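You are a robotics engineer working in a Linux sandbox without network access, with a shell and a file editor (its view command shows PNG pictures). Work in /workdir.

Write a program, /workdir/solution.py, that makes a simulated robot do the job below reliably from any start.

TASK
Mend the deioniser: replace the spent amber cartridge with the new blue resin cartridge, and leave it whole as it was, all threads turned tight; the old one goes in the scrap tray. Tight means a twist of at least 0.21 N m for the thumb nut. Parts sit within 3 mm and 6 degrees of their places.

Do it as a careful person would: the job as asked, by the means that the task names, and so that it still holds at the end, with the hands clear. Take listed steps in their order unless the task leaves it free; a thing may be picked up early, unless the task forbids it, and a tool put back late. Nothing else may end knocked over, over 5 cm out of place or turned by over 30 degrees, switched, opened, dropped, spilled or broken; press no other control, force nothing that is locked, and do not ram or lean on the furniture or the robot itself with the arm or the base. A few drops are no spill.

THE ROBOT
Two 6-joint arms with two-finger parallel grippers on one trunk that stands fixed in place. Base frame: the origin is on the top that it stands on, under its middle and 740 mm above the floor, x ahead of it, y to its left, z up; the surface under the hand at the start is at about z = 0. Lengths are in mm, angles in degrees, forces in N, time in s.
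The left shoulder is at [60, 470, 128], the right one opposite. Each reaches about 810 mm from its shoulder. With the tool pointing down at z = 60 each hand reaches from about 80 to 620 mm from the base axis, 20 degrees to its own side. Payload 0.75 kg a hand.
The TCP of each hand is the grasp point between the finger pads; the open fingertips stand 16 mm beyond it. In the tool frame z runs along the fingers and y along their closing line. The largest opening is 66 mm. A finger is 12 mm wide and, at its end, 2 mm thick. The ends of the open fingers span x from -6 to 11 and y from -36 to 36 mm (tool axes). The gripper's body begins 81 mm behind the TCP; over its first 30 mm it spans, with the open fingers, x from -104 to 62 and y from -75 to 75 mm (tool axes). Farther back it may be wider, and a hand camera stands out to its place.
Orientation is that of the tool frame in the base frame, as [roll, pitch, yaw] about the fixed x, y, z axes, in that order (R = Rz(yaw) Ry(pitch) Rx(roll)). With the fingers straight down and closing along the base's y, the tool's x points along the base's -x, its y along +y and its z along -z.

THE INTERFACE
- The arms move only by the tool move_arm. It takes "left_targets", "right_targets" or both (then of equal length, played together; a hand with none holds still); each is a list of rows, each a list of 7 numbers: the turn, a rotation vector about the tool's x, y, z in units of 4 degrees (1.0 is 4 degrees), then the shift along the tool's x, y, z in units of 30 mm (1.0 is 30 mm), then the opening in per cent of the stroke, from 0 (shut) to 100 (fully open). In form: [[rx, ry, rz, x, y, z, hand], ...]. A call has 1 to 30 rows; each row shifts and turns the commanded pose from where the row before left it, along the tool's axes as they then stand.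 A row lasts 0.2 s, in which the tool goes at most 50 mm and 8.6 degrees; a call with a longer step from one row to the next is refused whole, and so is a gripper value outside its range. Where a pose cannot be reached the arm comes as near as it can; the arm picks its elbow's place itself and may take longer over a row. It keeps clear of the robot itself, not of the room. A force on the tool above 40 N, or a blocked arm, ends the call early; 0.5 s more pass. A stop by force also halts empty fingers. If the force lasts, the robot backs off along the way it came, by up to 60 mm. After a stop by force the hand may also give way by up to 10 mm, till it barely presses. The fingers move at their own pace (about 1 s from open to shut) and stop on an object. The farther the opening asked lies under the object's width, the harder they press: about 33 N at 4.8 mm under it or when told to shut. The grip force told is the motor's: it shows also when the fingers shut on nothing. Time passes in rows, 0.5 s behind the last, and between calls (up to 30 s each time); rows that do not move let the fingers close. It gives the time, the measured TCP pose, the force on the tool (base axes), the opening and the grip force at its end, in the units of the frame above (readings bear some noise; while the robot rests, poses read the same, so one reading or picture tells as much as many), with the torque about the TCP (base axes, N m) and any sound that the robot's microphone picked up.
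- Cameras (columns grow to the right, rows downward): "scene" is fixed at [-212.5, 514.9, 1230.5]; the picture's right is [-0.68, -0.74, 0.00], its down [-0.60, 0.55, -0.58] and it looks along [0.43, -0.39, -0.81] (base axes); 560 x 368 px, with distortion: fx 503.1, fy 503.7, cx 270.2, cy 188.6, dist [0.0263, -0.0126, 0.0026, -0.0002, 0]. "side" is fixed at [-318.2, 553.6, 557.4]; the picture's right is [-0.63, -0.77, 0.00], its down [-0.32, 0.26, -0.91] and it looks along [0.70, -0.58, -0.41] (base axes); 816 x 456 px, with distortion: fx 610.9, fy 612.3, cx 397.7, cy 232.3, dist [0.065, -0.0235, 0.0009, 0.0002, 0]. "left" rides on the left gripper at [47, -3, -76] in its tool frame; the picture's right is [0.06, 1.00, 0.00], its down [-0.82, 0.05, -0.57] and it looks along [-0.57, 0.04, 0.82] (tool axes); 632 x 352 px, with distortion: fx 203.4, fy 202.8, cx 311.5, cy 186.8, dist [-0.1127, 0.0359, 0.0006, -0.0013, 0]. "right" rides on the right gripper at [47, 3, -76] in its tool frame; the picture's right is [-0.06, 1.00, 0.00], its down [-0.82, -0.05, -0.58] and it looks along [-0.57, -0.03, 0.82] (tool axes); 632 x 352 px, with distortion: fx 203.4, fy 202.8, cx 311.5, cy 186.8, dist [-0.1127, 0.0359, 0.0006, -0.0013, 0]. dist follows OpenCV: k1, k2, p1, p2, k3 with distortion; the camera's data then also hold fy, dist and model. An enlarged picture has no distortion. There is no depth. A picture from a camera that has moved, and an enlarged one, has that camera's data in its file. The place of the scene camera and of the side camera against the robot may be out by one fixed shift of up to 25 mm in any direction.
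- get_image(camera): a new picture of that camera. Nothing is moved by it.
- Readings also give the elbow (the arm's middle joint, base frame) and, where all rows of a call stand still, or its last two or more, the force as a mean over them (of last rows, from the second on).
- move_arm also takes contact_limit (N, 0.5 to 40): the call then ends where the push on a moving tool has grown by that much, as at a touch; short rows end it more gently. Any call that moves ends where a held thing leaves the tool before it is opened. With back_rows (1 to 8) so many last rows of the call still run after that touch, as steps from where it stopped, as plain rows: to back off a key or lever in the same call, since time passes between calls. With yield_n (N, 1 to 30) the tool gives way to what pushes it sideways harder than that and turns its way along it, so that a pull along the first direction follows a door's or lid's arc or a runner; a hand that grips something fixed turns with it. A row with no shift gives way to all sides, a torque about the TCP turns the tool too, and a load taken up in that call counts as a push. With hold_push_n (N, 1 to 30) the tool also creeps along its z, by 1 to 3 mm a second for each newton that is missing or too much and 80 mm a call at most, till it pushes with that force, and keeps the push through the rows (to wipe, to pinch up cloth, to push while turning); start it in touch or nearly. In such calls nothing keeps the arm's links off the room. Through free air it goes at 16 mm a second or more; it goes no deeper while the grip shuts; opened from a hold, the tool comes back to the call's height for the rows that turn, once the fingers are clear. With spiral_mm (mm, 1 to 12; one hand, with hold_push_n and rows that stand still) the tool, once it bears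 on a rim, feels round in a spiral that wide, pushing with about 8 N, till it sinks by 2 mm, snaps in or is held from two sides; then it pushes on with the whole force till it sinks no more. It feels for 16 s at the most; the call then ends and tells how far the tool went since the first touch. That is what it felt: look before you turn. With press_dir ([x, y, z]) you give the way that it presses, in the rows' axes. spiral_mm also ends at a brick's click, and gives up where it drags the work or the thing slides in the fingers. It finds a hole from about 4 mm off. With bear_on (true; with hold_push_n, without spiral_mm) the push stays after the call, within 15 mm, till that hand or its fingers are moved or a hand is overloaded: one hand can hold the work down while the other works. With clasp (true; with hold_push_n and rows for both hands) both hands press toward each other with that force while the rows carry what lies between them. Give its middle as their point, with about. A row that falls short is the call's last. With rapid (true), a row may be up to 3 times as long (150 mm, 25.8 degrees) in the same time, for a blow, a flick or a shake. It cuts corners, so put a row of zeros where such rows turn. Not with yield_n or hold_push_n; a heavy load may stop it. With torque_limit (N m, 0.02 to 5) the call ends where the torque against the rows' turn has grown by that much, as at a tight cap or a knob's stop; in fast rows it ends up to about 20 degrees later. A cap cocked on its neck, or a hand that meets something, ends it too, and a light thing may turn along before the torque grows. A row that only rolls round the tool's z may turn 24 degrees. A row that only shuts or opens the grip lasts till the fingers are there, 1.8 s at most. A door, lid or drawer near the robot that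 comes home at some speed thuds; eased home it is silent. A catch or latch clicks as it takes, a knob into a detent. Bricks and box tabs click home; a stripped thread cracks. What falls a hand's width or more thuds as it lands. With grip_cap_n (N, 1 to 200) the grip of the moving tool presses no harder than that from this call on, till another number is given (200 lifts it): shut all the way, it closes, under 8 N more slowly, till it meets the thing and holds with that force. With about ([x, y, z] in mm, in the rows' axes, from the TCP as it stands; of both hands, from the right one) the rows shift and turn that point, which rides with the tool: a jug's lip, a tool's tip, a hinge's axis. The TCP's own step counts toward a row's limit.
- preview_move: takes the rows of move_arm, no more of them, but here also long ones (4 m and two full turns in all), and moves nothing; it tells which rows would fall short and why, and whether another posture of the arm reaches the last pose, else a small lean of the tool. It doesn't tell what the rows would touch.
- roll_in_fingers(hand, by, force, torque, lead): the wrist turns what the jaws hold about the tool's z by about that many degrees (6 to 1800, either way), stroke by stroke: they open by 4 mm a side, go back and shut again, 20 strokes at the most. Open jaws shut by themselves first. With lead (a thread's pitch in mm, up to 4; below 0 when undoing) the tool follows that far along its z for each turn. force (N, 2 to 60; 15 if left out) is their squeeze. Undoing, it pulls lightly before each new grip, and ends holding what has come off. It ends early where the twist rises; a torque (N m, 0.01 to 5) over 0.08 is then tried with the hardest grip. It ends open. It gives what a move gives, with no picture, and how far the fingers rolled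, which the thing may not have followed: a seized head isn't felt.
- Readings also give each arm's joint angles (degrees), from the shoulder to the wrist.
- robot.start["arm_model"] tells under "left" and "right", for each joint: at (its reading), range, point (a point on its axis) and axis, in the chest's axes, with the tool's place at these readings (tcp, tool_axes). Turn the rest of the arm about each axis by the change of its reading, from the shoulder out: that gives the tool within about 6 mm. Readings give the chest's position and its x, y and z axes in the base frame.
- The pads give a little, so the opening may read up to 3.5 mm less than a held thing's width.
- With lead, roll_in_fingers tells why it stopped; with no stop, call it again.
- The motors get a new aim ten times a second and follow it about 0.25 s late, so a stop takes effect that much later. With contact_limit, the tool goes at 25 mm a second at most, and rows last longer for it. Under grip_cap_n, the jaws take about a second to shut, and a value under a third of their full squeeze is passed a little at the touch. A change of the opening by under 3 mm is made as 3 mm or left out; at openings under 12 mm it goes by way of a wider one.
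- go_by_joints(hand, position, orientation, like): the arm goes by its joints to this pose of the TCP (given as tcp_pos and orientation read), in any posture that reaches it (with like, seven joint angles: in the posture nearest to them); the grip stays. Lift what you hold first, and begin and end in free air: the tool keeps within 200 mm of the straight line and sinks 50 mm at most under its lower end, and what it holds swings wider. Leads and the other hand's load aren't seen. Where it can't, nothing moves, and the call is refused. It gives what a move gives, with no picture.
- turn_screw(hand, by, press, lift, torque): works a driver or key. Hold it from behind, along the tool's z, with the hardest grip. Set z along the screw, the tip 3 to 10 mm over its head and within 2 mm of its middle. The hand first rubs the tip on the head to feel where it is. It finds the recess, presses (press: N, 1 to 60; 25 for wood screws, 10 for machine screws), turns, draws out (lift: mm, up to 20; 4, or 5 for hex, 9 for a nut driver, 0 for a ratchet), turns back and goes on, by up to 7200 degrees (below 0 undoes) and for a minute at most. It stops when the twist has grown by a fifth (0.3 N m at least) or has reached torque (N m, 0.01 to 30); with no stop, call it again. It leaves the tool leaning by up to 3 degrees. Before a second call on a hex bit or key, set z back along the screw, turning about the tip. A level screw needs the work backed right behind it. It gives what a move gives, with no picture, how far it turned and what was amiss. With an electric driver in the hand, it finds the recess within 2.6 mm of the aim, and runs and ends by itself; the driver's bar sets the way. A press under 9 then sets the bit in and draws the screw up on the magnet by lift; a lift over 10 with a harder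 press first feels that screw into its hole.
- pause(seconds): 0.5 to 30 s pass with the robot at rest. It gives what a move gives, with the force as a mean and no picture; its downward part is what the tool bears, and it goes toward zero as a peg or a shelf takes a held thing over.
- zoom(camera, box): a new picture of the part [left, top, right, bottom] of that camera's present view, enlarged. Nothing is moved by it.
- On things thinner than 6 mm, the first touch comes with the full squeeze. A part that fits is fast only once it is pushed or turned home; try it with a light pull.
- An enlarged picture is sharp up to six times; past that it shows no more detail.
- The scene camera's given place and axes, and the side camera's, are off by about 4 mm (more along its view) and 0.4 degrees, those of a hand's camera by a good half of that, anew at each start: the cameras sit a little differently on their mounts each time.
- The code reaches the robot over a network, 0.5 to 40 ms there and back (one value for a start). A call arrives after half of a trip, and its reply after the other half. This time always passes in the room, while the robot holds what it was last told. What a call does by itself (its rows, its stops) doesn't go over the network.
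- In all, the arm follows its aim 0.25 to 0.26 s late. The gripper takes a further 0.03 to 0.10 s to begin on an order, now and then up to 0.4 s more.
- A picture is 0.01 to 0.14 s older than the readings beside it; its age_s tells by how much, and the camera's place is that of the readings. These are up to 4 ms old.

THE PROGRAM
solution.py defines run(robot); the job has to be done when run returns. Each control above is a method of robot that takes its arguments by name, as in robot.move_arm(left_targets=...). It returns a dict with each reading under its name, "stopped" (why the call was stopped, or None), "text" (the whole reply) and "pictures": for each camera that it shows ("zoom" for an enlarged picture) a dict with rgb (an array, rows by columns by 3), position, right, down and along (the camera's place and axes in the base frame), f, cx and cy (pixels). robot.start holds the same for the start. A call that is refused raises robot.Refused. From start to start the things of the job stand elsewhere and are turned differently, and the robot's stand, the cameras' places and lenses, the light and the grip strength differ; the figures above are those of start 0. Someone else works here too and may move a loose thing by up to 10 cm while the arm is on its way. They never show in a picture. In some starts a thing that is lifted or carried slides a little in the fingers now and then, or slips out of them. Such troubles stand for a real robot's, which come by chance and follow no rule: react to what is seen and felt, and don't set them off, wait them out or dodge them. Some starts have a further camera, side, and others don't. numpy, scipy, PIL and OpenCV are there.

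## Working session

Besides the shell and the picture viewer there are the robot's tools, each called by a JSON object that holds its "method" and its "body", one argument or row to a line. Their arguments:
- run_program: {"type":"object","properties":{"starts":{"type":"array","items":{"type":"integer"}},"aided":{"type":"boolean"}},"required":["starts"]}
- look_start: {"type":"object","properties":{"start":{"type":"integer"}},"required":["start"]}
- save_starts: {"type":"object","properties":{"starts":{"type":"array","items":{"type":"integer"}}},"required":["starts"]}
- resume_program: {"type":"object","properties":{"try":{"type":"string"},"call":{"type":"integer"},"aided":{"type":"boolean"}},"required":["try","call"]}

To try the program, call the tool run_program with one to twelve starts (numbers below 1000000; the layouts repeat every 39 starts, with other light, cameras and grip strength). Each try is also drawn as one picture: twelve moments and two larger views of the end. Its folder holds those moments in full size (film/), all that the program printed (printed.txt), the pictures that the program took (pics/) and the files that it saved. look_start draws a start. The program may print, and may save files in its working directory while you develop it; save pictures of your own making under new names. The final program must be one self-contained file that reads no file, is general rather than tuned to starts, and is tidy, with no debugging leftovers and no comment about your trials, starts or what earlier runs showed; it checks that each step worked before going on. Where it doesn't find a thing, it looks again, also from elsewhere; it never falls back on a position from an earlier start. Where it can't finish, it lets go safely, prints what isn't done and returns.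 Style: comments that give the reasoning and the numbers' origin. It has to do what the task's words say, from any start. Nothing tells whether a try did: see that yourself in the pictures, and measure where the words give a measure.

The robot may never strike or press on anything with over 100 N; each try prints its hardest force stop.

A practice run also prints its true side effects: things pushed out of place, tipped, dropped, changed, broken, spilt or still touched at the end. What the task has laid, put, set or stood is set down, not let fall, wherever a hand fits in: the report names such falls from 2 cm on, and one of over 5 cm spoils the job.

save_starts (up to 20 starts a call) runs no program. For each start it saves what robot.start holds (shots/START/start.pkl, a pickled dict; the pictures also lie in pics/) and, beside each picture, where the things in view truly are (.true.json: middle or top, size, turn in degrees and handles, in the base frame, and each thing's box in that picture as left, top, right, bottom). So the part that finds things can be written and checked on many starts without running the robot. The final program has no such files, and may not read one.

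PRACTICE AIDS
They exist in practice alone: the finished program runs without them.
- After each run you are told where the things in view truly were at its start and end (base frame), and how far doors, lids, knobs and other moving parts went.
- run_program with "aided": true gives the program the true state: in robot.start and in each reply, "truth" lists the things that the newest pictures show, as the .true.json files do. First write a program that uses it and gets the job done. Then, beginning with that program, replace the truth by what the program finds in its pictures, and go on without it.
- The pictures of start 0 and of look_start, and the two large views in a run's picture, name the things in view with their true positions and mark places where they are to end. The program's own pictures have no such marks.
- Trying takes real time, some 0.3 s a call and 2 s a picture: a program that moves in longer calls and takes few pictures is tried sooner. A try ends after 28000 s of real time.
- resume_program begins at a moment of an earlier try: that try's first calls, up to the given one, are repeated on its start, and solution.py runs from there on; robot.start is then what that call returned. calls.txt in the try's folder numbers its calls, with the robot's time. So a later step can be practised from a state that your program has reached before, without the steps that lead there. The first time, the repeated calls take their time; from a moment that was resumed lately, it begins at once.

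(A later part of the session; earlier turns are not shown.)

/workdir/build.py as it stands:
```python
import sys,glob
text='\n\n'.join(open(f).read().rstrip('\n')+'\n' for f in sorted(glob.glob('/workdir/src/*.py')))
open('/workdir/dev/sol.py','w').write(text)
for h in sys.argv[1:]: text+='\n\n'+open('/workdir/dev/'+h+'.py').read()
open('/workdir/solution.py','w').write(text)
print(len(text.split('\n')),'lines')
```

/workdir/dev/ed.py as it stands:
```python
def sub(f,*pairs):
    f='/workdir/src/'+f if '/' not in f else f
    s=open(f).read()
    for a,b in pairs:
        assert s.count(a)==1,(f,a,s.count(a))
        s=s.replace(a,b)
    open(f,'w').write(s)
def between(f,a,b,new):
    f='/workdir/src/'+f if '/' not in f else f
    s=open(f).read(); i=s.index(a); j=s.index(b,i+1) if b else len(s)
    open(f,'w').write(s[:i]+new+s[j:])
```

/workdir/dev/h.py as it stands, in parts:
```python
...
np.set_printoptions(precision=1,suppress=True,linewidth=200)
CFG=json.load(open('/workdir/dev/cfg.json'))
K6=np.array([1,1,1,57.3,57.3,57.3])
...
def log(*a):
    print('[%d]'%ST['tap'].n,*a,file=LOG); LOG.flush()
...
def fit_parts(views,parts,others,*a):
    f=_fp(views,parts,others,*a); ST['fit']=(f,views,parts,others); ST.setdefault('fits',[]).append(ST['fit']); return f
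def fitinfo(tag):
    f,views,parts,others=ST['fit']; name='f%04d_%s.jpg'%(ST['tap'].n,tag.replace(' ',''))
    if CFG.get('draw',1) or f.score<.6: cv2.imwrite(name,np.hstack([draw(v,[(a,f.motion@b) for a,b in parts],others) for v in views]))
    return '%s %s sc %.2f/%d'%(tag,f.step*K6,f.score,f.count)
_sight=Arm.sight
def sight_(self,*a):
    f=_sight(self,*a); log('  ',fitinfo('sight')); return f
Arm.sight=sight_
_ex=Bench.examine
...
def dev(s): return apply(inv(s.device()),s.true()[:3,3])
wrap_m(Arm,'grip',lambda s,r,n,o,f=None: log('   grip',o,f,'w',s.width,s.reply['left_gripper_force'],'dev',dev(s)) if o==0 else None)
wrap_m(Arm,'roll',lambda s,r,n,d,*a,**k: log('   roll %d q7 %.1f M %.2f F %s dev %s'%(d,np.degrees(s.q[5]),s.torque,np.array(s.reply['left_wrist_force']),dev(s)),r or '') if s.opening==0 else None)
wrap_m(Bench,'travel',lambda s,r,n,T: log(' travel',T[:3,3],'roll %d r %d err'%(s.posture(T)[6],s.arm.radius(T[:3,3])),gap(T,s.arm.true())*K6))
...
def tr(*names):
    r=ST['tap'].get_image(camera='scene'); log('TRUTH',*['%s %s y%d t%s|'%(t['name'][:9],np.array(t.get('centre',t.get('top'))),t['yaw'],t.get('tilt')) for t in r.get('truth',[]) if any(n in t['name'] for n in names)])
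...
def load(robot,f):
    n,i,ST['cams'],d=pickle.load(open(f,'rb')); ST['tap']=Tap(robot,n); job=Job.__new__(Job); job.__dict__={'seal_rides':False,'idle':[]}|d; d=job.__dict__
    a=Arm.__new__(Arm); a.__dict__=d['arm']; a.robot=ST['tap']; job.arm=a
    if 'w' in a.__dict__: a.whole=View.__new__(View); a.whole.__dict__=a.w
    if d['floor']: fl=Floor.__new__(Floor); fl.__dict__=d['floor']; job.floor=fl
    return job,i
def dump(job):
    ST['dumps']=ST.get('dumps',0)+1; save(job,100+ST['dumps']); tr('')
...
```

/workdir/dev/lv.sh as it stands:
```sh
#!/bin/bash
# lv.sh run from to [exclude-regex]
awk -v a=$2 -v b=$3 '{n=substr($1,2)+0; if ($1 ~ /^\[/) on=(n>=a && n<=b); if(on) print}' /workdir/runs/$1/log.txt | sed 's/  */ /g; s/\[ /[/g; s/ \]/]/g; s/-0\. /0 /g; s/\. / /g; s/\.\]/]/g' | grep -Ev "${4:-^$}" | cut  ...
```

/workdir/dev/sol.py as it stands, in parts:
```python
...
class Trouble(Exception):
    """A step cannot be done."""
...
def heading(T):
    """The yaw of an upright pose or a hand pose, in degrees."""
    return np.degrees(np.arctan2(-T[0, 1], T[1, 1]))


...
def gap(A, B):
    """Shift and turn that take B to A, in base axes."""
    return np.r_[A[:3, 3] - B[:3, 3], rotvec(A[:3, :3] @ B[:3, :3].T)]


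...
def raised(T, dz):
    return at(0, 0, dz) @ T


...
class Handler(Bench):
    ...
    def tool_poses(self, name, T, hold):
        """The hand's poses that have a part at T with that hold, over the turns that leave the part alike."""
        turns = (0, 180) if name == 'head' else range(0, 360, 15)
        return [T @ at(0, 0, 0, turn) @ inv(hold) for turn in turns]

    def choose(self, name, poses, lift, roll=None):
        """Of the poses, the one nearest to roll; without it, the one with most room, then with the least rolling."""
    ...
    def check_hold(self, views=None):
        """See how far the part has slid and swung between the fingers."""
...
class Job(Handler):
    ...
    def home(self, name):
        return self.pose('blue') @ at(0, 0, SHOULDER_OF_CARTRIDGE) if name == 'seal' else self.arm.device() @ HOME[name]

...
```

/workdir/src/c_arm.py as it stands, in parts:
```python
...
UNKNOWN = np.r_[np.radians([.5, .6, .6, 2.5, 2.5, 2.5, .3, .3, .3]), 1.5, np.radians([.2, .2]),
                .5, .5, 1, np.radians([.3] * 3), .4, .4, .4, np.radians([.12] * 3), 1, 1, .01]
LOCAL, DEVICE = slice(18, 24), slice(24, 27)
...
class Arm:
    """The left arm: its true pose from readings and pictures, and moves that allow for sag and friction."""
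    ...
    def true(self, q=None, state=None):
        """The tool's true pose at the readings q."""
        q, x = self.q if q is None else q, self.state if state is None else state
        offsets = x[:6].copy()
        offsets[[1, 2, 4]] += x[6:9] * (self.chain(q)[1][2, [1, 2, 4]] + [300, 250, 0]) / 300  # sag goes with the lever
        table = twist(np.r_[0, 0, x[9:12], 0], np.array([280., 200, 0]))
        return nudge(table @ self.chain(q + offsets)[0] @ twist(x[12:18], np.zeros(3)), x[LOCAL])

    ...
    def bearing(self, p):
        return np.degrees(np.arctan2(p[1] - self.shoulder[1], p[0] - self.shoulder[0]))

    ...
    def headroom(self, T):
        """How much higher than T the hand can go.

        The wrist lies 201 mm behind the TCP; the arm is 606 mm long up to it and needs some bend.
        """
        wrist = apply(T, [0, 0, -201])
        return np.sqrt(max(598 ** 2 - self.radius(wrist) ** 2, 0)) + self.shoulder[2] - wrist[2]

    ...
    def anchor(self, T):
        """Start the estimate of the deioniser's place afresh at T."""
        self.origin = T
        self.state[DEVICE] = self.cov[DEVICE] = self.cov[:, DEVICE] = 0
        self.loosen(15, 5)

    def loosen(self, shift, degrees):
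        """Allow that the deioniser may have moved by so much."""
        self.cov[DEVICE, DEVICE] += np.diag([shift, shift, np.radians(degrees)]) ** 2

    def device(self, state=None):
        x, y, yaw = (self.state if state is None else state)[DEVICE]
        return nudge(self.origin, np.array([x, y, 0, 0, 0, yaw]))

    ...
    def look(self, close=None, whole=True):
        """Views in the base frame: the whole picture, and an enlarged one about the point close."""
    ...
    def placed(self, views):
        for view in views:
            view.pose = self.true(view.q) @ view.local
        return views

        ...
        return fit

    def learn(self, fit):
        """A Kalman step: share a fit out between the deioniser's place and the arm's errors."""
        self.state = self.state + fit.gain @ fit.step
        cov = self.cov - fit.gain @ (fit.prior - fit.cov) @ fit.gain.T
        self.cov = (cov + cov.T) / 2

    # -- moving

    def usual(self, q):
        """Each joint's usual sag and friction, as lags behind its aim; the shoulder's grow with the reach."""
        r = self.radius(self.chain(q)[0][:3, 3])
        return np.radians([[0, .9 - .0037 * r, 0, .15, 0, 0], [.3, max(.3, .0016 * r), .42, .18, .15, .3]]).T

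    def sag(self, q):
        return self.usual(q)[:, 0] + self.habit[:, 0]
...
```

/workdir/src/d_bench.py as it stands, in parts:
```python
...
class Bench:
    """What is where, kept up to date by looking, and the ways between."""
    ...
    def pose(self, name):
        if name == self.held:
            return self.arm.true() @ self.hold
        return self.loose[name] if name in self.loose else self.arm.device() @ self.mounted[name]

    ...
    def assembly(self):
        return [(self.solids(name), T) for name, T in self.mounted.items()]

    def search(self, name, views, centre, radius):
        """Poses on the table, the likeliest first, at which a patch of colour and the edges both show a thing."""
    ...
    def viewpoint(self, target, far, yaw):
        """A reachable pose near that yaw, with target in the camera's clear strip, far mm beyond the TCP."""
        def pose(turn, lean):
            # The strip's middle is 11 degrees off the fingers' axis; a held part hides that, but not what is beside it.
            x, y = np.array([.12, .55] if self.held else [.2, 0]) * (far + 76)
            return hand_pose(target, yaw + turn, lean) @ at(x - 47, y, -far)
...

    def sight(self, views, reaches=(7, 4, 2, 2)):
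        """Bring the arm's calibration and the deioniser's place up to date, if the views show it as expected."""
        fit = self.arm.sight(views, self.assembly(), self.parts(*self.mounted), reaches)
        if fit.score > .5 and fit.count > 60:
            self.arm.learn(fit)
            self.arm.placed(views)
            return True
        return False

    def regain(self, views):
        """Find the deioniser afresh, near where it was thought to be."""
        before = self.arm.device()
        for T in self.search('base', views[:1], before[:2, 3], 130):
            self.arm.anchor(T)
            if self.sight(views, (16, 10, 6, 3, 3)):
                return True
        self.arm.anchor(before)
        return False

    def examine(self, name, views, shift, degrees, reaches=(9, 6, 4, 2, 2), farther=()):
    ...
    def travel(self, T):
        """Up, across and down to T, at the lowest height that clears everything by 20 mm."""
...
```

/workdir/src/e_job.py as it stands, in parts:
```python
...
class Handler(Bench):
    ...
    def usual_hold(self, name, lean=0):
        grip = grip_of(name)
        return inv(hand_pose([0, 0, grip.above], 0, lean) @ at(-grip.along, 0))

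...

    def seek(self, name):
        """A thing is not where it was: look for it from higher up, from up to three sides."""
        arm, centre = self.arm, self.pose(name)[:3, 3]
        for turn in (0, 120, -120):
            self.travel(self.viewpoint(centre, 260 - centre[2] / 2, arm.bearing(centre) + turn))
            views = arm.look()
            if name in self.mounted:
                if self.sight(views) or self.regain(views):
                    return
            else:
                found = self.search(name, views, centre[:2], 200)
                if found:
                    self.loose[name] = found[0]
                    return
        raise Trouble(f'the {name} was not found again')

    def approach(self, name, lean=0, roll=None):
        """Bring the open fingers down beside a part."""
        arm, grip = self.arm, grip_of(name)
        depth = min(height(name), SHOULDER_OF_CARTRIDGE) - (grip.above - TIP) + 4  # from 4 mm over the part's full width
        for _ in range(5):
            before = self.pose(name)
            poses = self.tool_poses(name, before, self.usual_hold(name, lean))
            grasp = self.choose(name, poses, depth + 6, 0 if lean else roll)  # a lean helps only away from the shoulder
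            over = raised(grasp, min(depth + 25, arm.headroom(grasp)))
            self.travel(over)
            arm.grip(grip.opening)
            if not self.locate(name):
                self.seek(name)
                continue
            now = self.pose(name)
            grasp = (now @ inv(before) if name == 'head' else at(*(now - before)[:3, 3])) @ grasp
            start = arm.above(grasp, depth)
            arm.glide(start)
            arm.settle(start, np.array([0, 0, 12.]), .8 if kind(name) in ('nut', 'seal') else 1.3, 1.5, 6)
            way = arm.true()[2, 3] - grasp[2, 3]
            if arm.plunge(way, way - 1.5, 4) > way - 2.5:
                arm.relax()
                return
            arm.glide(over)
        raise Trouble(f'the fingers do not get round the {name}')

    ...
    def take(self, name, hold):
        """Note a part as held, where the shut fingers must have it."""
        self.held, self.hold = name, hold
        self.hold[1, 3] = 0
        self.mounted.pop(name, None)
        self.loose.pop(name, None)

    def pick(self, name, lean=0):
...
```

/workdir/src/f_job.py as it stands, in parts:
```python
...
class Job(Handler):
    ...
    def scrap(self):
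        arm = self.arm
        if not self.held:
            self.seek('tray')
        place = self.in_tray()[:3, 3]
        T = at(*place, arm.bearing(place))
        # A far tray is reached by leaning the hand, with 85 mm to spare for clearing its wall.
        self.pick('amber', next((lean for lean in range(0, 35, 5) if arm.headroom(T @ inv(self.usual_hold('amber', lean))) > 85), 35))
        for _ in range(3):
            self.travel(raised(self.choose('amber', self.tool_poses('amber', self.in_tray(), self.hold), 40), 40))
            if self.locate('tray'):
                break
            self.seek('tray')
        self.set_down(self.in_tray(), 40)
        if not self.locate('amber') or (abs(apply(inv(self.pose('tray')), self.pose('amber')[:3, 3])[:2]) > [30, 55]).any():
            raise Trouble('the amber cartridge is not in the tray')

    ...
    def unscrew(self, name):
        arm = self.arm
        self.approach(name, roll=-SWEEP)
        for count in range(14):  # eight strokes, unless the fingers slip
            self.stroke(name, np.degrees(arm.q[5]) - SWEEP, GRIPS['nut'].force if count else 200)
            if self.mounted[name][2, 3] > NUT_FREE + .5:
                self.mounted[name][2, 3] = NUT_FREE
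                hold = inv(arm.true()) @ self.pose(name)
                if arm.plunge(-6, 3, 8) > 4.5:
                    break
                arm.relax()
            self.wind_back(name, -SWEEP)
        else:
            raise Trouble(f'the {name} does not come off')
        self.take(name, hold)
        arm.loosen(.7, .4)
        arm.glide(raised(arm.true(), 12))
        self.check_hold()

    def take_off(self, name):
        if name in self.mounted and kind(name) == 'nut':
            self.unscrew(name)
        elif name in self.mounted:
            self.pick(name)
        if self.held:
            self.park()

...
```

View /workdir/v/g.png

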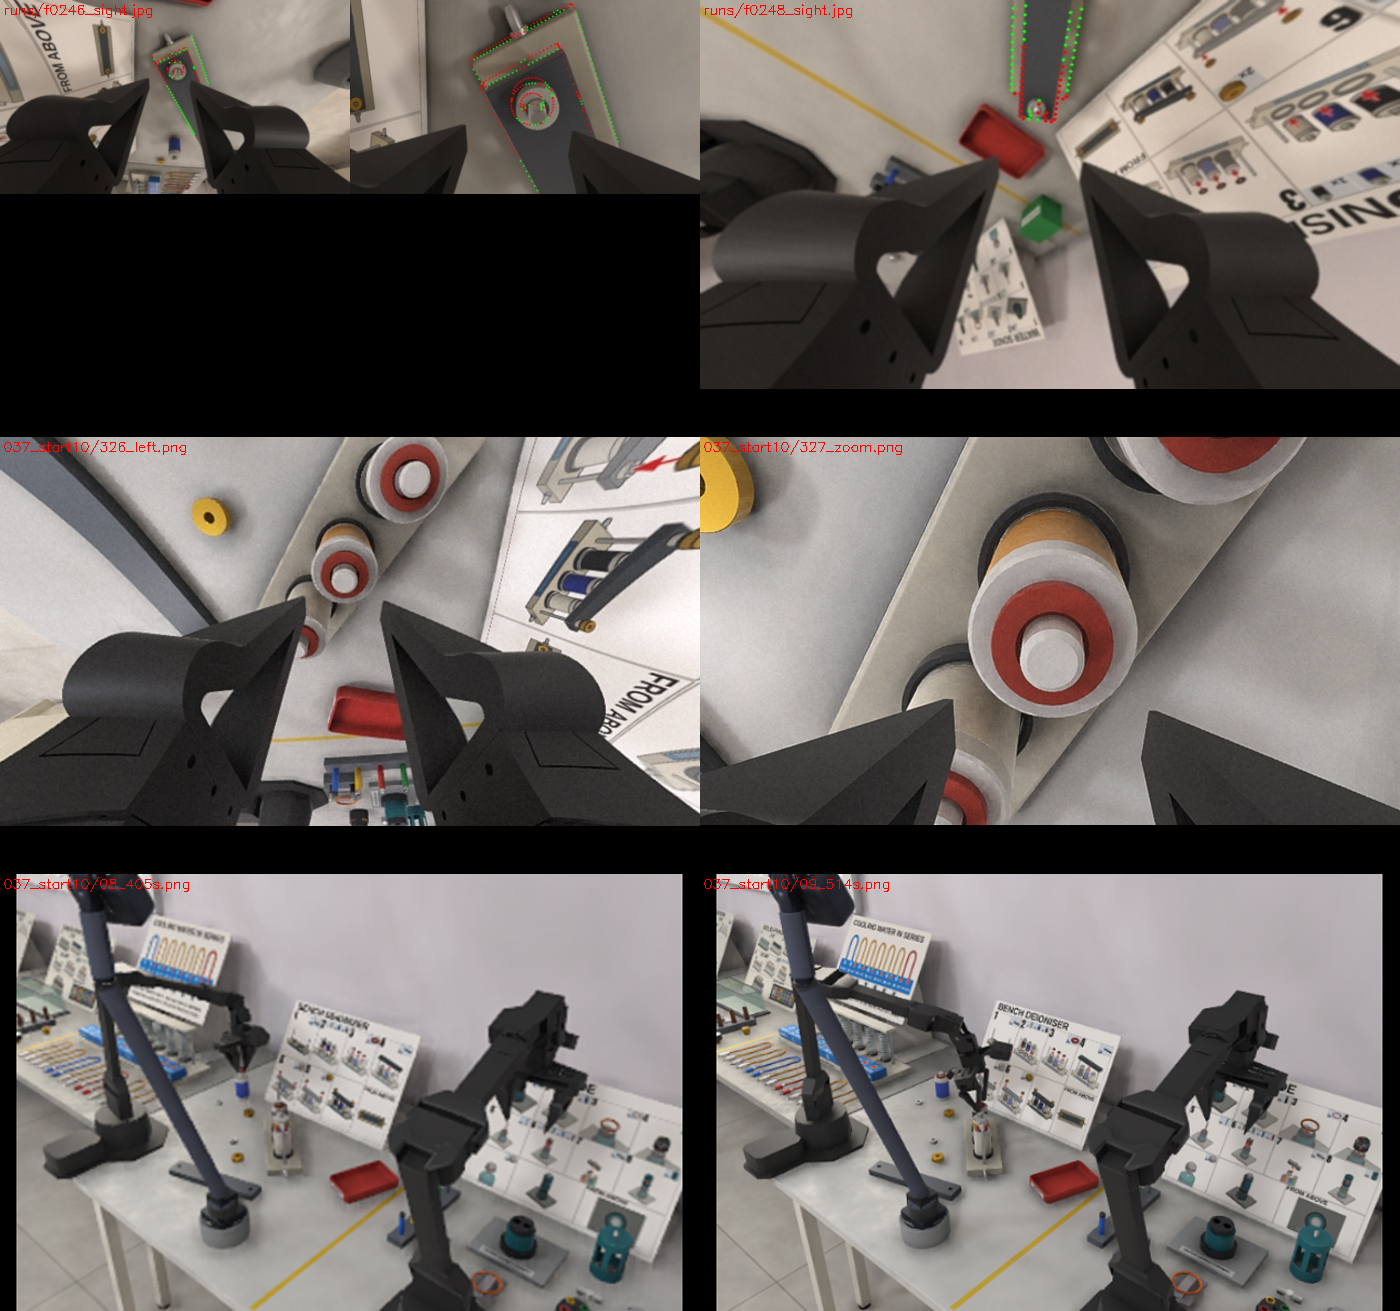

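```bash
cd /workdir && sed -n '283,292p;320,330p' runs/037_start10/calls.txt | cut -c1-150; ls runs/037_start10/pics | grep png | tr '\n' ' ' | cut -c1-2000; dev/lv.sh 037_start10 283 320
```

```text
283 381.4 s move_arm
284 384.3 s move_arm
285 385.8 s move_arm
286 385.9 s get_image
287 385.9 s zoom
288 387.6 s move_arm
289 388.9 s move_arm
290 390.3 s move_arm
291 391.2 s move_arm
292 392.2 s move_arm
320 420.1 s zoom
321 424.8 s move_arm
322 424.9 s get_image
323 427.2 s move_arm
324 428.7 s move_arm
325 428.8 s get_image
326 428.8 s zoom
327 430.7 s move_arm
328 431.6 s move_arm
329 432.6 s move_arm
330 434.1 s move_arm
000_left.png 000_right.png 000_scene.png 000_side.png 002_left.png 003_zoom.png 005_left.png 006_zoom.png 009_left.png 011_left.png 013_left.png 016_left.png 017_scene.png 018_side.png 021_left.png 024_left.png 027_left.png 028_zoom.png 129_zoom.png 132_zoom.png 146_left.png 147_zoom.png 239_zoom.png 241_zoom.png 251_left.png 252_zoom.png 259_zoom.png 262_zoom.png 264_zoom.png 273_left.png 274_zoom.png 283_zoom.png 285_zoom.png 287_zoom.png 298_left.png 299_zoom.png 307_left.png 308_zoom.png 310_left.png 311_zoom.png 314_left.png 315_zoom.png 326_left.png 327_zoom.png 336_zoom.png 338_zoom.png 340_left.png 341_zoom.png 360_left.png 361_zoom.png 363_left.png 367_left.png 368_zoom.png 375_left.png 376_zoom.png 382_left.png 383_zoom.png 392_left.png 393_zoom.png 400_left.png 401_zoom.png 405_scene.png 410_left.png 413_left.png 414_zoom.png 423_left.png 424_zoom.png 432_left.png 433_zoom.png 439_left.png 440_zoom.png 448_left.png 449_zoom.png 456_scene.png 461_left.png 464_left.png 465_zoom.png 471_left.png 472_zoom.png 478_left.png 479_zoom.png 486_left.png 487_zoom.png 493_left.png 494_zoom.png 499_scene.png 504_left.png 507_left.png 508_zoom.png 517_left.png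 518_zoom.png 525_left.png 526_zoom.png 533_left.png 534_zoom.png 542_left.png 543_zoom.png 547_scene.png 
[283] == STEP 6 move_seal
[284] travel [287.2 129.1 144.4] roll -45 r 409 err [1.7 1.4 -2.8 0.7 -0.7 -0.2]
[287] sight [0.3 -0.1 0 0 0 -0.1] sc 0.90/927
[287] ex seal [0.1 -0.1 0 0 0 0] sc 0.92/114 
[290] settle True 2 [-0.2 -0.2 0.1] [0.3 -0.1 0.2]
[292] plunge 8.8 of 8.1 n2 Fz 0.7 z 110.4
[294] grip 0 18 w 26.5 15.7 dev [2.5 1.4 110.5]
[296] ex seal [0.1 0 0 0 0 0] sc 0.76/78 
[298] ex seal [0.2 0 0.3 -0.3 0.1 -0] sc 0.66/110 
[298] hold seal [2.8 0.4 18.2] [0.2 0.1]
[299] travel [410.3 407.2 118.2] roll -80 r 356 err [1.2 1.8 1.3 0.6 -0.4 -0]
[301] ex seal [0.3 0 -1.2 -0.4 0.1 0] sc 0.81/184 
[301] hold seal [2.8 0.7 19.4] [0.7 0.2]
[301] ex blue [-8.2 2.7 0 -0.2 -0.1 0] sc 0.74/221 
[307] settle True 5 [0.2 0.1 -0.1] [0.4 0.1 -0.5]
[311] plunge 12.4 of 11.9 n4 Fz 0.9 z 96.0
[315] plunge 2.9 of 6.7 n3 Fz 9.0 z 89.2
[315] press_home -0.2
[320] ex blue [-0.3 0.1 0.1 -0.2 -0.1 0] sc 0.76/289 
[320] ex seal [0 0.9 2.9 -0.5 -0.4 0] sc 0.89/162 
[320] == STEP 7 scrap
```

```bash
cd /workdir && dev/lv.sh 037_start5 20 60 | grep -E "roll|grip|MOVED|!!|travel|settle" | head -12; dev/lv.sh 037_start5 115 150 | grep -E "roll|grip|MOVED|!!|travel|settle" | head -12;  dev/lv.sh 037_start10 117 150 | grep -E "roll|grip|MOVED|!!|travel|settle" | head -12; python - <<'EOF'
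import pickle,numpy as np
s=pickle.load(open('/workdir/shots/16/start.pkl','rb')); m=s['arm_model']['left']
p=np.array(m['point'][6]);a=np.array(m['axis'][6]);t=np.array(m['tcp']);print(np.array(m['tool_axes'])@(t-p), np.array(m['tool_axes'])@a)
EOF
```

```text
[21] travel [110.9 219.8 186.4] roll -129 r 255 err [-4.2 1.6 -0.2 -0.6 0.2 -0.7]
[26] settle True 1 [-0.4 0.7 1.4] [0.2 -0.1 0.4]
[29] grip 0 200 w 28.2 33.2 dev [-98.2 -1 144.5]
[31] roll -131 q7 2.8 M -0.10 F [-3 2.3 3.6] dev [-100.3 0.9 144.9] 
[33] roll -131 q7 133.1 M -0.11 F [0.2 -5.5 0.1] dev [-100.3 -1.8 145.2] 
[37] grip 0 20 w 28.5 18.6 dev [-98.4 -1.2 144.8]
[39] roll -135 q7 -1.2 M -0.09 F [-1.9 0.9 2.3] dev [-99.9 0.4 144.9] 
[41] roll -135 q7 132.5 M -0.07 F [0.5 -4.5 0.6] dev [-100.2 -1.4 145.2] 
[45] grip 0 20 w 28.8 19.1 dev [-99.3 -1 144.6]
[47] roll -134 q7 -1.3 M -0.10 F [-1.4 -0.1 0.7] dev [-99.5 -0.1 144.5] 
[49] roll -134 q7 132.3 M -0.09 F [-0.4 -1.5 2.3] dev [-100.2 -0.6 144.5] 
[54] grip 0 20 w 28.5 19.8 dev [-97.4 -1 147.3]
[118] travel [286.1 121.9 186.4] roll -138 r 415 err [-4.5 -2.9 -1.9 -0.3 1.1 -0.9]
[128] settle False 6 [0.3 0.2 -0.8] [0.2 -0.2 0.1]
[132] grip 0 200 w 29.1 32.5 dev [100.2 -1 142.9]
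[134] roll -134 q7 -0.6 M -0.10 F [1.6 -2.6 1] dev [101.1 -0.8 143.4] 
[136] roll -134 q7 133.0 M -0.09 F [-1.3 1.6 0.8] dev [100.1 -0.4 143.8] 
[140] grip 0 20 w 29.1 18.8 dev [100.9 -1 143.9]
[142] roll -134 q7 -0.9 M -0.06 F [-0.2 0 0.5] dev [100.5 -0.6 144.3] 
[144] roll -134 q7 133.1 M -0.11 F [1.3 -1.1 0.4] dev [100.1 -1.2 144.5] 
[149] grip 0 20 w 29.1 18.8 dev [100.8 -0.6 146.3]
[119] travel [221.6 57.7 186.4] roll -138 r 442 err [1.4 0 -0.8 0.1 0.2 -0]
[124] settle True 1 [-0.1 -0.7 -0.4] [-0.8 0.4 0.1]
[128] grip 0 200 w 28.9 33.0 dev [98.8 0.6 144.5]
[130] roll -137 q7 -3.8 M -0.08 F [-0.7 1.5 0.7] dev [98.9 -1.9 144.6] 
[132] roll -137 q7 132.7 M -0.06 F [1.5 -0.5 0.5] dev [100.6 -0.5 145.2] 
[136] grip 0 20 w 29.2 19.4 dev [99 -0.3 145.2]
[138] roll -134 q7 -1.5 M -0.06 F [-1 3.4 0.1] dev [99.3 -1.5 145.2] 
[140] roll -134 q7 132.3 M -0.08 F [1.6 -0.6 0.3] dev [100 -0.6 145.6] 
[144] grip 0 20 w 28.9 18.8 dev [99.5 -1.1 145.6]
[146] roll -134 q7 -1.3 M -0.09 F [0.6 1.4 -0.1] dev [100 -0.5 145.8] 
[148] roll -134 q7 132.4 M -0.08 F [0.4 1.2 -0.7] dev [99.1 -0.6 145.9] 
[-6.362000e-02 -2.039000e-02  9.502096e+01] [-7.01260000e-04  1.20000000e-06 -1.00004224e+00]
```

```bash
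cd /workdir && cat > /tmp/e2.py <<'EOF'
import sys; sys.path.insert(0,'/workdir/dev')
from ed import *
sub('c_arm.py',("""        self.state[DEVICE] = self.cov[DEVICE] = self.cov[:, DEVICE] = 0
        self.loosen(15, 5)

    def loosen(self, shift, degrees):
        \"\"\"Allow that the deioniser may have moved by so much.\"\"\"
        self.cov[DEVICE, DEVICE] += np.diag([shift, shift, np.radians(degrees)]) ** 2
""","""        self.state[DEVICE] = self.cov[DEVICE] = self.cov[:, DEVICE] = 0
        self.cov = self.loosened(15, 5)

    def loosened(self, shift, degrees):
        \"\"\"The covariance if the deioniser may have moved by so much.\"\"\"
        cov = self.cov.copy()
        cov[DEVICE, DEVICE] += np.diag([shift, shift, np.radians(degrees)]) ** 2
        return cov
"""))
between('c_arm.py',"    def sight(self, views","    # -- moving",'''    def sight(self, views, parts, others, reaches, pushed=None):
        """Fit the deioniser, given as parts in its own frame, to views taken at one pose.

        With pushed, a shift on the table, it is taken to have moved by about that much.
        """
        q, start, cov = views[0].q, self.state.copy(), self.cov
        if pushed is not None:
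            start[DEVICE], cov = start[DEVICE] + [*pushed, 0], self.loosened(5, 2)
        tool, thing = self.true(q), self.device(start)

        def apparent(state):
            motion = tool @ inv(self.true(q, state)) @ self.device(state) @ inv(thing)
            return gap(motion @ tool, tool)
        H = np.transpose([apparent(start + 1e-3 * step) / (1e-3 * step.max()) for step in np.diag(UNKNOWN)])
        prior = H @ cov @ H.T
        fit = fit_parts(self.placed(views), [(solids, thing @ T) for solids, T in parts], others, tool[:3, 3], prior, reaches)
        gain = cov @ H.T @ inv(prior)  # a Kalman step shares the fit out between the deioniser's place and the arm's errors
        cov = cov - gain @ (prior - fit.cov) @ gain.T
        fit.estimate = start + gain @ fit.step, (cov + cov.T) / 2
        return fit

''')
between('d_bench.py',"    def sight(self, views","    def regain",'''    def sight(self, views, reaches=(7, 4, 2, 2)):
        """Bring the arm's calibration and the deioniser's place up to date, if the views show it about as expected.

        It stands free, and turning a nut can drag it. So unless the fit is a clear one, places around are tried too.
        """
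        arm, parts, others = self.arm, self.assembly(), self.parts(*self.mounted)
        best = arm.sight(views, parts, others, reaches)
        if best.score < .72:
            fit = max((arm.sight(views, parts, others, (12, 7, 4, 2, 2), pushed) for pushed in itertools.product((0, -6, 6), repeat=2)),
                      key=lambda fit: fit.score * fit.count)
            if fit.score * fit.count > 1.15 * best.score * best.count:
                best = fit
        if best.score > .55 and best.count > 60:
            arm.state, arm.cov = best.estimate
            arm.placed(views)
            return True
        return False

''')
sub('f_job.py',("""        self.take(name, hold)
        arm.loosen(.7, .4)""","""        self.take(name, hold)
        arm.cov = arm.loosened(1.5, .7)"""),("""        arm.loosen(.7, .4)
        if not self.seated""","""        arm.cov = arm.loosened(1.5, .7)
        if not self.seated"""),
("""        # A far tray is reached by leaning the hand, with 85 mm to spare for clearing its wall.
        self.pick('amber', next((lean for lean in range(0, 35, 5) if arm.headroom(T @ inv(self.usual_hold('amber', lean))) > 85), 35))
""","""        # A far tray is reached by leaning the hand, with 85 mm to spare for clearing its wall.
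        lean = next((lean for lean in range(0, 35, 5) if arm.headroom(T @ inv(self.usual_hold('amber', lean))) > 85), 35)
        if lean > 15 and 'amber' in self.mounted:  # leaning more, the gripper's body would meet a rod
            self.take_off('amber')
        self.pick('amber', lean)
"""))
sub('e_job.py',("depth + 6, 0 if lean else roll)  # a lean helps only away from the shoulder","depth + 6, roll)"))
between('e_job.py',"    def seek(self, name)","    def approach",'''    def seek(self, name):
        """A thing is not where it was: look for it from higher up, from up to three sides."""
        arm, centre = self.arm, self.pose('base' if name in self.mounted else name)[:3, 3]
        for turn in (0, 180, 60):
            if name in self.mounted:  # the picture is wide enough for all of the deioniser if that lies across it
                self.travel(self.viewpoint(centre + [0, 0, 100], 160, heading(arm.device()) + 90 + turn))
                views = arm.look()
                if self.sight(views) or self.regain(views):
                    return
            else:
                self.travel(self.viewpoint(centre, 260, arm.bearing(centre) + turn))
                found = self.search(name, arm.look(), centre[:2], 200)
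                if found:
                    self.loose[name] = found[0]
                    return
        raise Trouble(f'the {name} was not found again')

''')
sub('/workdir/dev/h.py',("""_sight=Arm.sight
def sight_(self,*a):
    f=_sight(self,*a); log('  ',fitinfo('sight')); return f
Arm.sight=sight_""","""_sight=Bench.sight
def sight_(self,*a):
    ST['fits']=[]; D=self.arm.device(); r=_sight(self,*a); fs=ST['fits']
    ST['fit']=next((f for f in fs if f[0].estimate[0] is self.arm.state),fs[0])
    log('  ',fitinfo('sight'),r,'' if len(fs)==1 else 'first %.2f/%d moved %s'%(fs[0][0].score,fs[0][0].count,(gap(self.arm.device(),D)*K6)[[0,1,5]])); return r
Bench.sight=sight_"""),
("dev(s)),r or '') if s.opening==0 else None)","dev(s)),r or '',np.degrees(s.q[:5]).round(2).tolist() if CFG.get('q') else '') if s.opening==0 or CFG.get('q') else None)"))
EOF
python /tmp/e2.py && grep -n "loosen\|learn(" src/*.py; echo '{"draw":0,"q":1,"resume":"037_start16/step02.pkl","last":6}' > dev/cfg.json && python build.py h; cat runs/037_start{5,19}/log.txt | grep " sight" | sed 's/.*sc //; s/\/.*//' | sort | uniq -c | tr '\n' ' '
```

```text
src/c_arm.py:110:        self.cov = self.loosened(15, 5)
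src/c_arm.py:112:    def loosened(self, shift, degrees):
src/c_arm.py:172:            start[DEVICE], cov = start[DEVICE] + [*pushed, 0], self.loosened(5, 2)
src/f_job.py:173:        arm.cov = arm.loosened(1.5, .7)
src/f_job.py:198:        arm.cov = arm.loosened(1.5, .7)
1584 lines
      1 0.74       1 0.75       1 0.76       2 0.83       2 0.84       2 0.85       4 0.86       3 0.87       1 0.88       9 0.89       4 0.90       2 0.91       7 0.92       4 0.93       4 0.94       4 0.95       3 0.96       1 0.98       1 1.00 
```

{"method": "resume_program", "body": {
  "try": "037_start16",
  "call": 114,
  "aided": true
}}

```text
start 16: the program ran to its end; ended at 390 s after 172 calls; force stops 0; side effects: none; picture: runs/038_start16/film.png
truly, at the start (base frame, mm): deioniser base middle [333.0, 127.0, 67.0], turned -54.0 degrees; carbon cartridge middle [300.0, 174.0, 64.0], turned -54.0 degrees; blue resin cartridge middle [340.0, 324.0, 42.0], turned -133.0 degrees; fine filter cartridge middle [367.0, 79.0, 64.0], turned -54.0 degrees; deioniser head middle [333.0, 127.0, 105.0], turned -54.0 degrees; pressure sleeve middle [275.0, 208.0, 118.0], turned -54.0 degrees; pressure sleeve middle [392.0, 45.0, 118.0], turned -54.0 degrees; thumb nut middle [275.0, 208.0, 131.0], turned -54.0 degrees; thumb nut middle [392.0, 45.0, 131.0], turned -54.0 degrees; spent amber cartridge middle [333.0, 127.0, 64.0], turned -54.0 degrees; spent tray top [408.0, -86.0, 4.0], turned -89.0 degrees; scrap tray middle [408.0, -86.0, 12.0], turned -89.0 degrees; oxygen probe middle [270.0, -285.0, 37.0], turned -90.0 degrees; turbidity probe middle [315.0, -285.0, 37.0], turned -90.0 degrees; acidity probe middle [360.0, -285.0, 37.0], turned -90.0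 degrees; leaflet middle [569.0, 199.0, 133.0], turned -91.0 degrees
truly, at the end (base frame, mm): deioniser base middle [333.0, 127.0, 67.0], turned -54.0 degrees; carbon cartridge middle [300.0, 174.0, 64.0], turned -54.0 degrees; cartridge seal middle [300.0, 174.0, 95.0], turned -54.0 degrees; blue resin cartridge middle [340.0, 324.0, 42.0], turned -133.0 degrees; cartridge seal middle [333.0, 127.0, 95.0], turned -54.0 degrees; fine filter cartridge middle [367.0, 80.0, 64.0], turned -54.0 degrees; cartridge seal middle [367.0, 80.0, 95.0], turned -54.0 degrees; deioniser head middle [155.0, 167.0, 8.0], turned -104.0 degrees; pressure sleeve middle [314.0, 414.0, 5.0], turned 123.0 degrees; pressure sleeve middle [48.0, 236.0, 5.0], turned -118.0 degrees; thumb nut middle [60.0, 151.0, 8.0], turned 165.0 degrees; thumb nut middle [375.0, 480.0, 8.0], turned 45.0 degrees; spent amber cartridge middle [333.0, 127.0, 64.0], turned -54.0 degrees; spent tray top [408.0, -86.0, 4.0], turned -89.0 degrees; battery middle [298.0, -355.0, 30.0], turned -90.0 degrees; battery middle [252.0, -355.0, 30.0], turned -90.0 degrees
3@215 4@239 5@261 6@286 real 178 s cpu 7
```

```bash
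cd /workdir && dev/lv.sh 038_start16 114 160 | cut -c1-200; dev/lv.sh 038_start16 200 286 "roll |grip 0"
```

```text
[114] == STEP 2 take_off nut 2
[116] travel [390.5 37.4 174.4] roll -137 r 544 err [1.2 4.5 -8.4 1.6 0.4 0.9]
[119] sight [-1.6 -1.9 2.5 0 -0.5 -0.3] sc 0.93/512 True 
[119] ex nut 2 [-0.1 0 0 0 0 0] sc 1.00/224 
[121] settle True 1 [0.4 -0.2 -1.3] [0.4 -0.3 0.1]
[123] plunge 20.8 of 18.4 n2 Fz 0.1 z 142.1
[125] grip 0 200 w 29.0 33.2 dev [97.9 -0.6 141.8]
[127] roll -135 q7 -1.0 M -0.11 F [-1.3 2.8 0] dev [101.1 -0.1 142.6] [53.23, 42.82, 41.49, -4.43, 96.99]
[129] roll -135 q7 133.8 M -0.12 F [1.1 -3.3 6.5] dev [98.3 1.6 142.7] [53.09, 42.7, 41.67, -4.41, 97.65]
[132] roll 268 q7 -134.3 M 0.00 F [0.2 -0.8 -0.1] dev [97.3 1.5 142.2] [53.05, 42.74, 41.7, -4.33, 97.79]
[134] plunge 5.6 of -2.7 n2 Fz 2.2 z 147.8
[135] grip 0 20 w 29.3 18.9 dev [97.9 -1 147.9]
[137] roll -134 q7 -0.2 M -0.12 F [1.6 -0.1 -0.1] dev [100.9 0.1 148.6] [53.24, 42.27, 41.33, -4.52, 97.15]
[139] roll -134 q7 133.8 M -0.09 F [-4.2 5.7 0.9] dev [98.4 1.4 148.7] [53.16, 42.24, 41.36, -4.55, 97.86]
[142] roll 269 q7 -134.8 M 0.06 F [1.2 -1.3 0.5] dev [98 2 148.5] [53.12, 42.3, 41.3, -4.64, 97.9]
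[143] plunge 6.0 of 1.7 n1 Fz -0.8 z 142.5
[144] grip 0 20 w 28.6 19.1 dev [98 -1 141.6]
[146] roll -134 q7 -0.9 M -0.10 F [0.1 1.7 -7.3] dev [101.4 0.1 142] [53.17, 43.3, 40.72, -4.34, 97.58]
[148] roll -134 q7 133.3 M -0.09 F [2.6 -4.1 6.9] dev [98.4 1.8 142.3] [53.02, 43.22, 40.82, -4.3, 98.39]
[151] roll 268 q7 -134.7 M 0.05 F [-2.9 5 -2.1] dev [97.3 1.7 143.3] [52.99, 43.11, 40.83, -4.2, 98.56]
[152] plunge 4.3 of -3.5 n1 Fz 2.8 z 147.5
[153] grip 0 20 w 28.6 18.9 dev [98.2 -0.8 147.6]
[155] roll -134 q7 -0.7 M -0.10 F [5.5 -8.2 1.6] dev [100.5 0.1 148.4] [53.14, 42.45, 41.05, -4.23, 97.52]
[157] roll -134 q7 133.4 M -0.11 F [-2.8 3.2 -0.8] dev [98.6 1.4 148.4] [53.06, 42.66, 40.67, -4.28, 98.39]
[160] roll 268 q7 -134.1 M 0.02 F [4.6 -5.9 2.4] dev [97.9 1.4 148.8] [53.02, 42.52, 40.84, -4.19, 98.33]
[205] plunge 8.4 of -6.0 n3 Fz 1.6 z 163.3
[207] ex nut 2 [-0.2 0.1 3.1 -0.4 0 0] sc 0.88/105 
[207] hold nut 2 [0.7 0.2 21.4] [0.4 0.7]
[210] ex nut 2 [0 0 -0.1 1.2 0.3 -0] sc 0.94/116 
[210] hold nut 2 [0.9 0.2 21.5] [-0.8 0.7]
[212] plunge 3.9 of 13.8 n1 Fz 8.7 z 25.3
[215] == STEP 3 take_off sleeve 1
[219] sight [0 0.2 0.6 0 -0.2 -0.1] sc 0.92/390 True 
[219] ex sleeve 1 [0.2 -0.3 0 0 0 0] sc 0.98/127 
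[222] settle True 2 [-0.7 -0.9 -0.1] [-0.1 0 -0.2]
[224] plunge 12.6 of 12.2 n2 Fz -0.5 z 132.9
[228] ex sleeve 1 [0.2 -0.5 0 0 0 -0] sc 0.91/82 
[230] ex sleeve 1 [0 0 0.5 0.2 0 0] sc 0.57/69 of 4 first 0.57 total [0 0 0.5]
[230] hold sleeve 1 [2.9 0.2 19.3] [-0.1 0]
[233] ex sleeve 1 [-0.1 0 -2.4 0 0 0] sc 0.75/95 
[233] hold sleeve 1 [2.9 0.3 21.7] [-0.1 0.1]
[236] plunge 7.4 of 14.4 n2 Fz 8.1 z 20.3
[239] == STEP 4 take_off sleeve 2
[243] sight [-0.3 0.6 0 0 -0.1 0] sc 0.92/382 True 
[243] ex sleeve 2 [-0.2 0.2 0 0 0 -0] sc 0.98/120 
[245] settle True 1 [0.1 0.1 -1.5] [-0.3 0.1 -0.1]
[247] plunge 12.8 of 13.5 n2 Fz 0.7 z 134.0
[251] ex sleeve 2 [-0.1 -0.6 0 0 0 0] sc 0.76/78 
[253] ex sleeve 2 [-0.1 0 1.1 0.2 0 -0] sc 0.68/84 
[253] hold sleeve 2 [4.4 0.3 19.2] [-0.3 -0.2]
[255] ex sleeve 2 [0 0 -0.4 0 0 -0] sc 0.71/91 
[255] hold sleeve 2 [4.4 0.3 19.6] [-0.3 -0.2]
[258] plunge 6.6 of 13.2 n2 Fz 12.2 z 19.8
[261] == STEP 5 take_off head
[265] sight [-0.1 0 0.2 0.1 -0.2 0.1] sc 0.96/301 True 
[265] ex head [0 -0.2 0.1 0 0 0] sc 0.97/145 
[267] settle True 1 [-0.1 -0.3 0.3] [0.3 -0.2 0.1]
[269] plunge 17.5 of 17.2 n2 Fz 1.8 z 117.8
[274] ex head [0.2 -0.3 0.1 -0.2 -0.1 -0] sc 0.98/112 
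[277] ex head [0 0 0.6 0 0 0.1] sc 0.88/103 
[277] hold head [1.6 0 20.1] [0 -0.2]
[280] ex head [0.2 -0.1 -0.2 -0.1 0.1 0.1] sc 0.86/101 
[280] hold head [1.5 0.3 20.3] [0.2 -0.1]
[283] plunge 6.8 of 13.3 n2 Fz 7.3 z 20.6
```

```bash
cd /workdir && cat > dev/x3.py <<'EOF'
def extra(job):
    arm=job.arm
    try:
        tr('blue','tray','base')
        job.pick('blue'); print('hold',job.hold[:3,3])
        T=arm.true()
        job.travel(job.choose('blue',job.tool_poses('blue',raised(job.home('blue'),130),job.hold),10)); job.check_hold(); print('hold',job.hold[:3,3])
        job.travel(T); job.check_hold(); print('hold',job.hold[:3,3])
    except Trouble as e:
        print('TROUBLE',e,ST['tap'].n,arm.true()[:3,3],arm.width); dump(job)
EOF
echo '{"draw":0,"last":1}' > dev/cfg.json && python build.py h x3
```

```text
1596 lines
```

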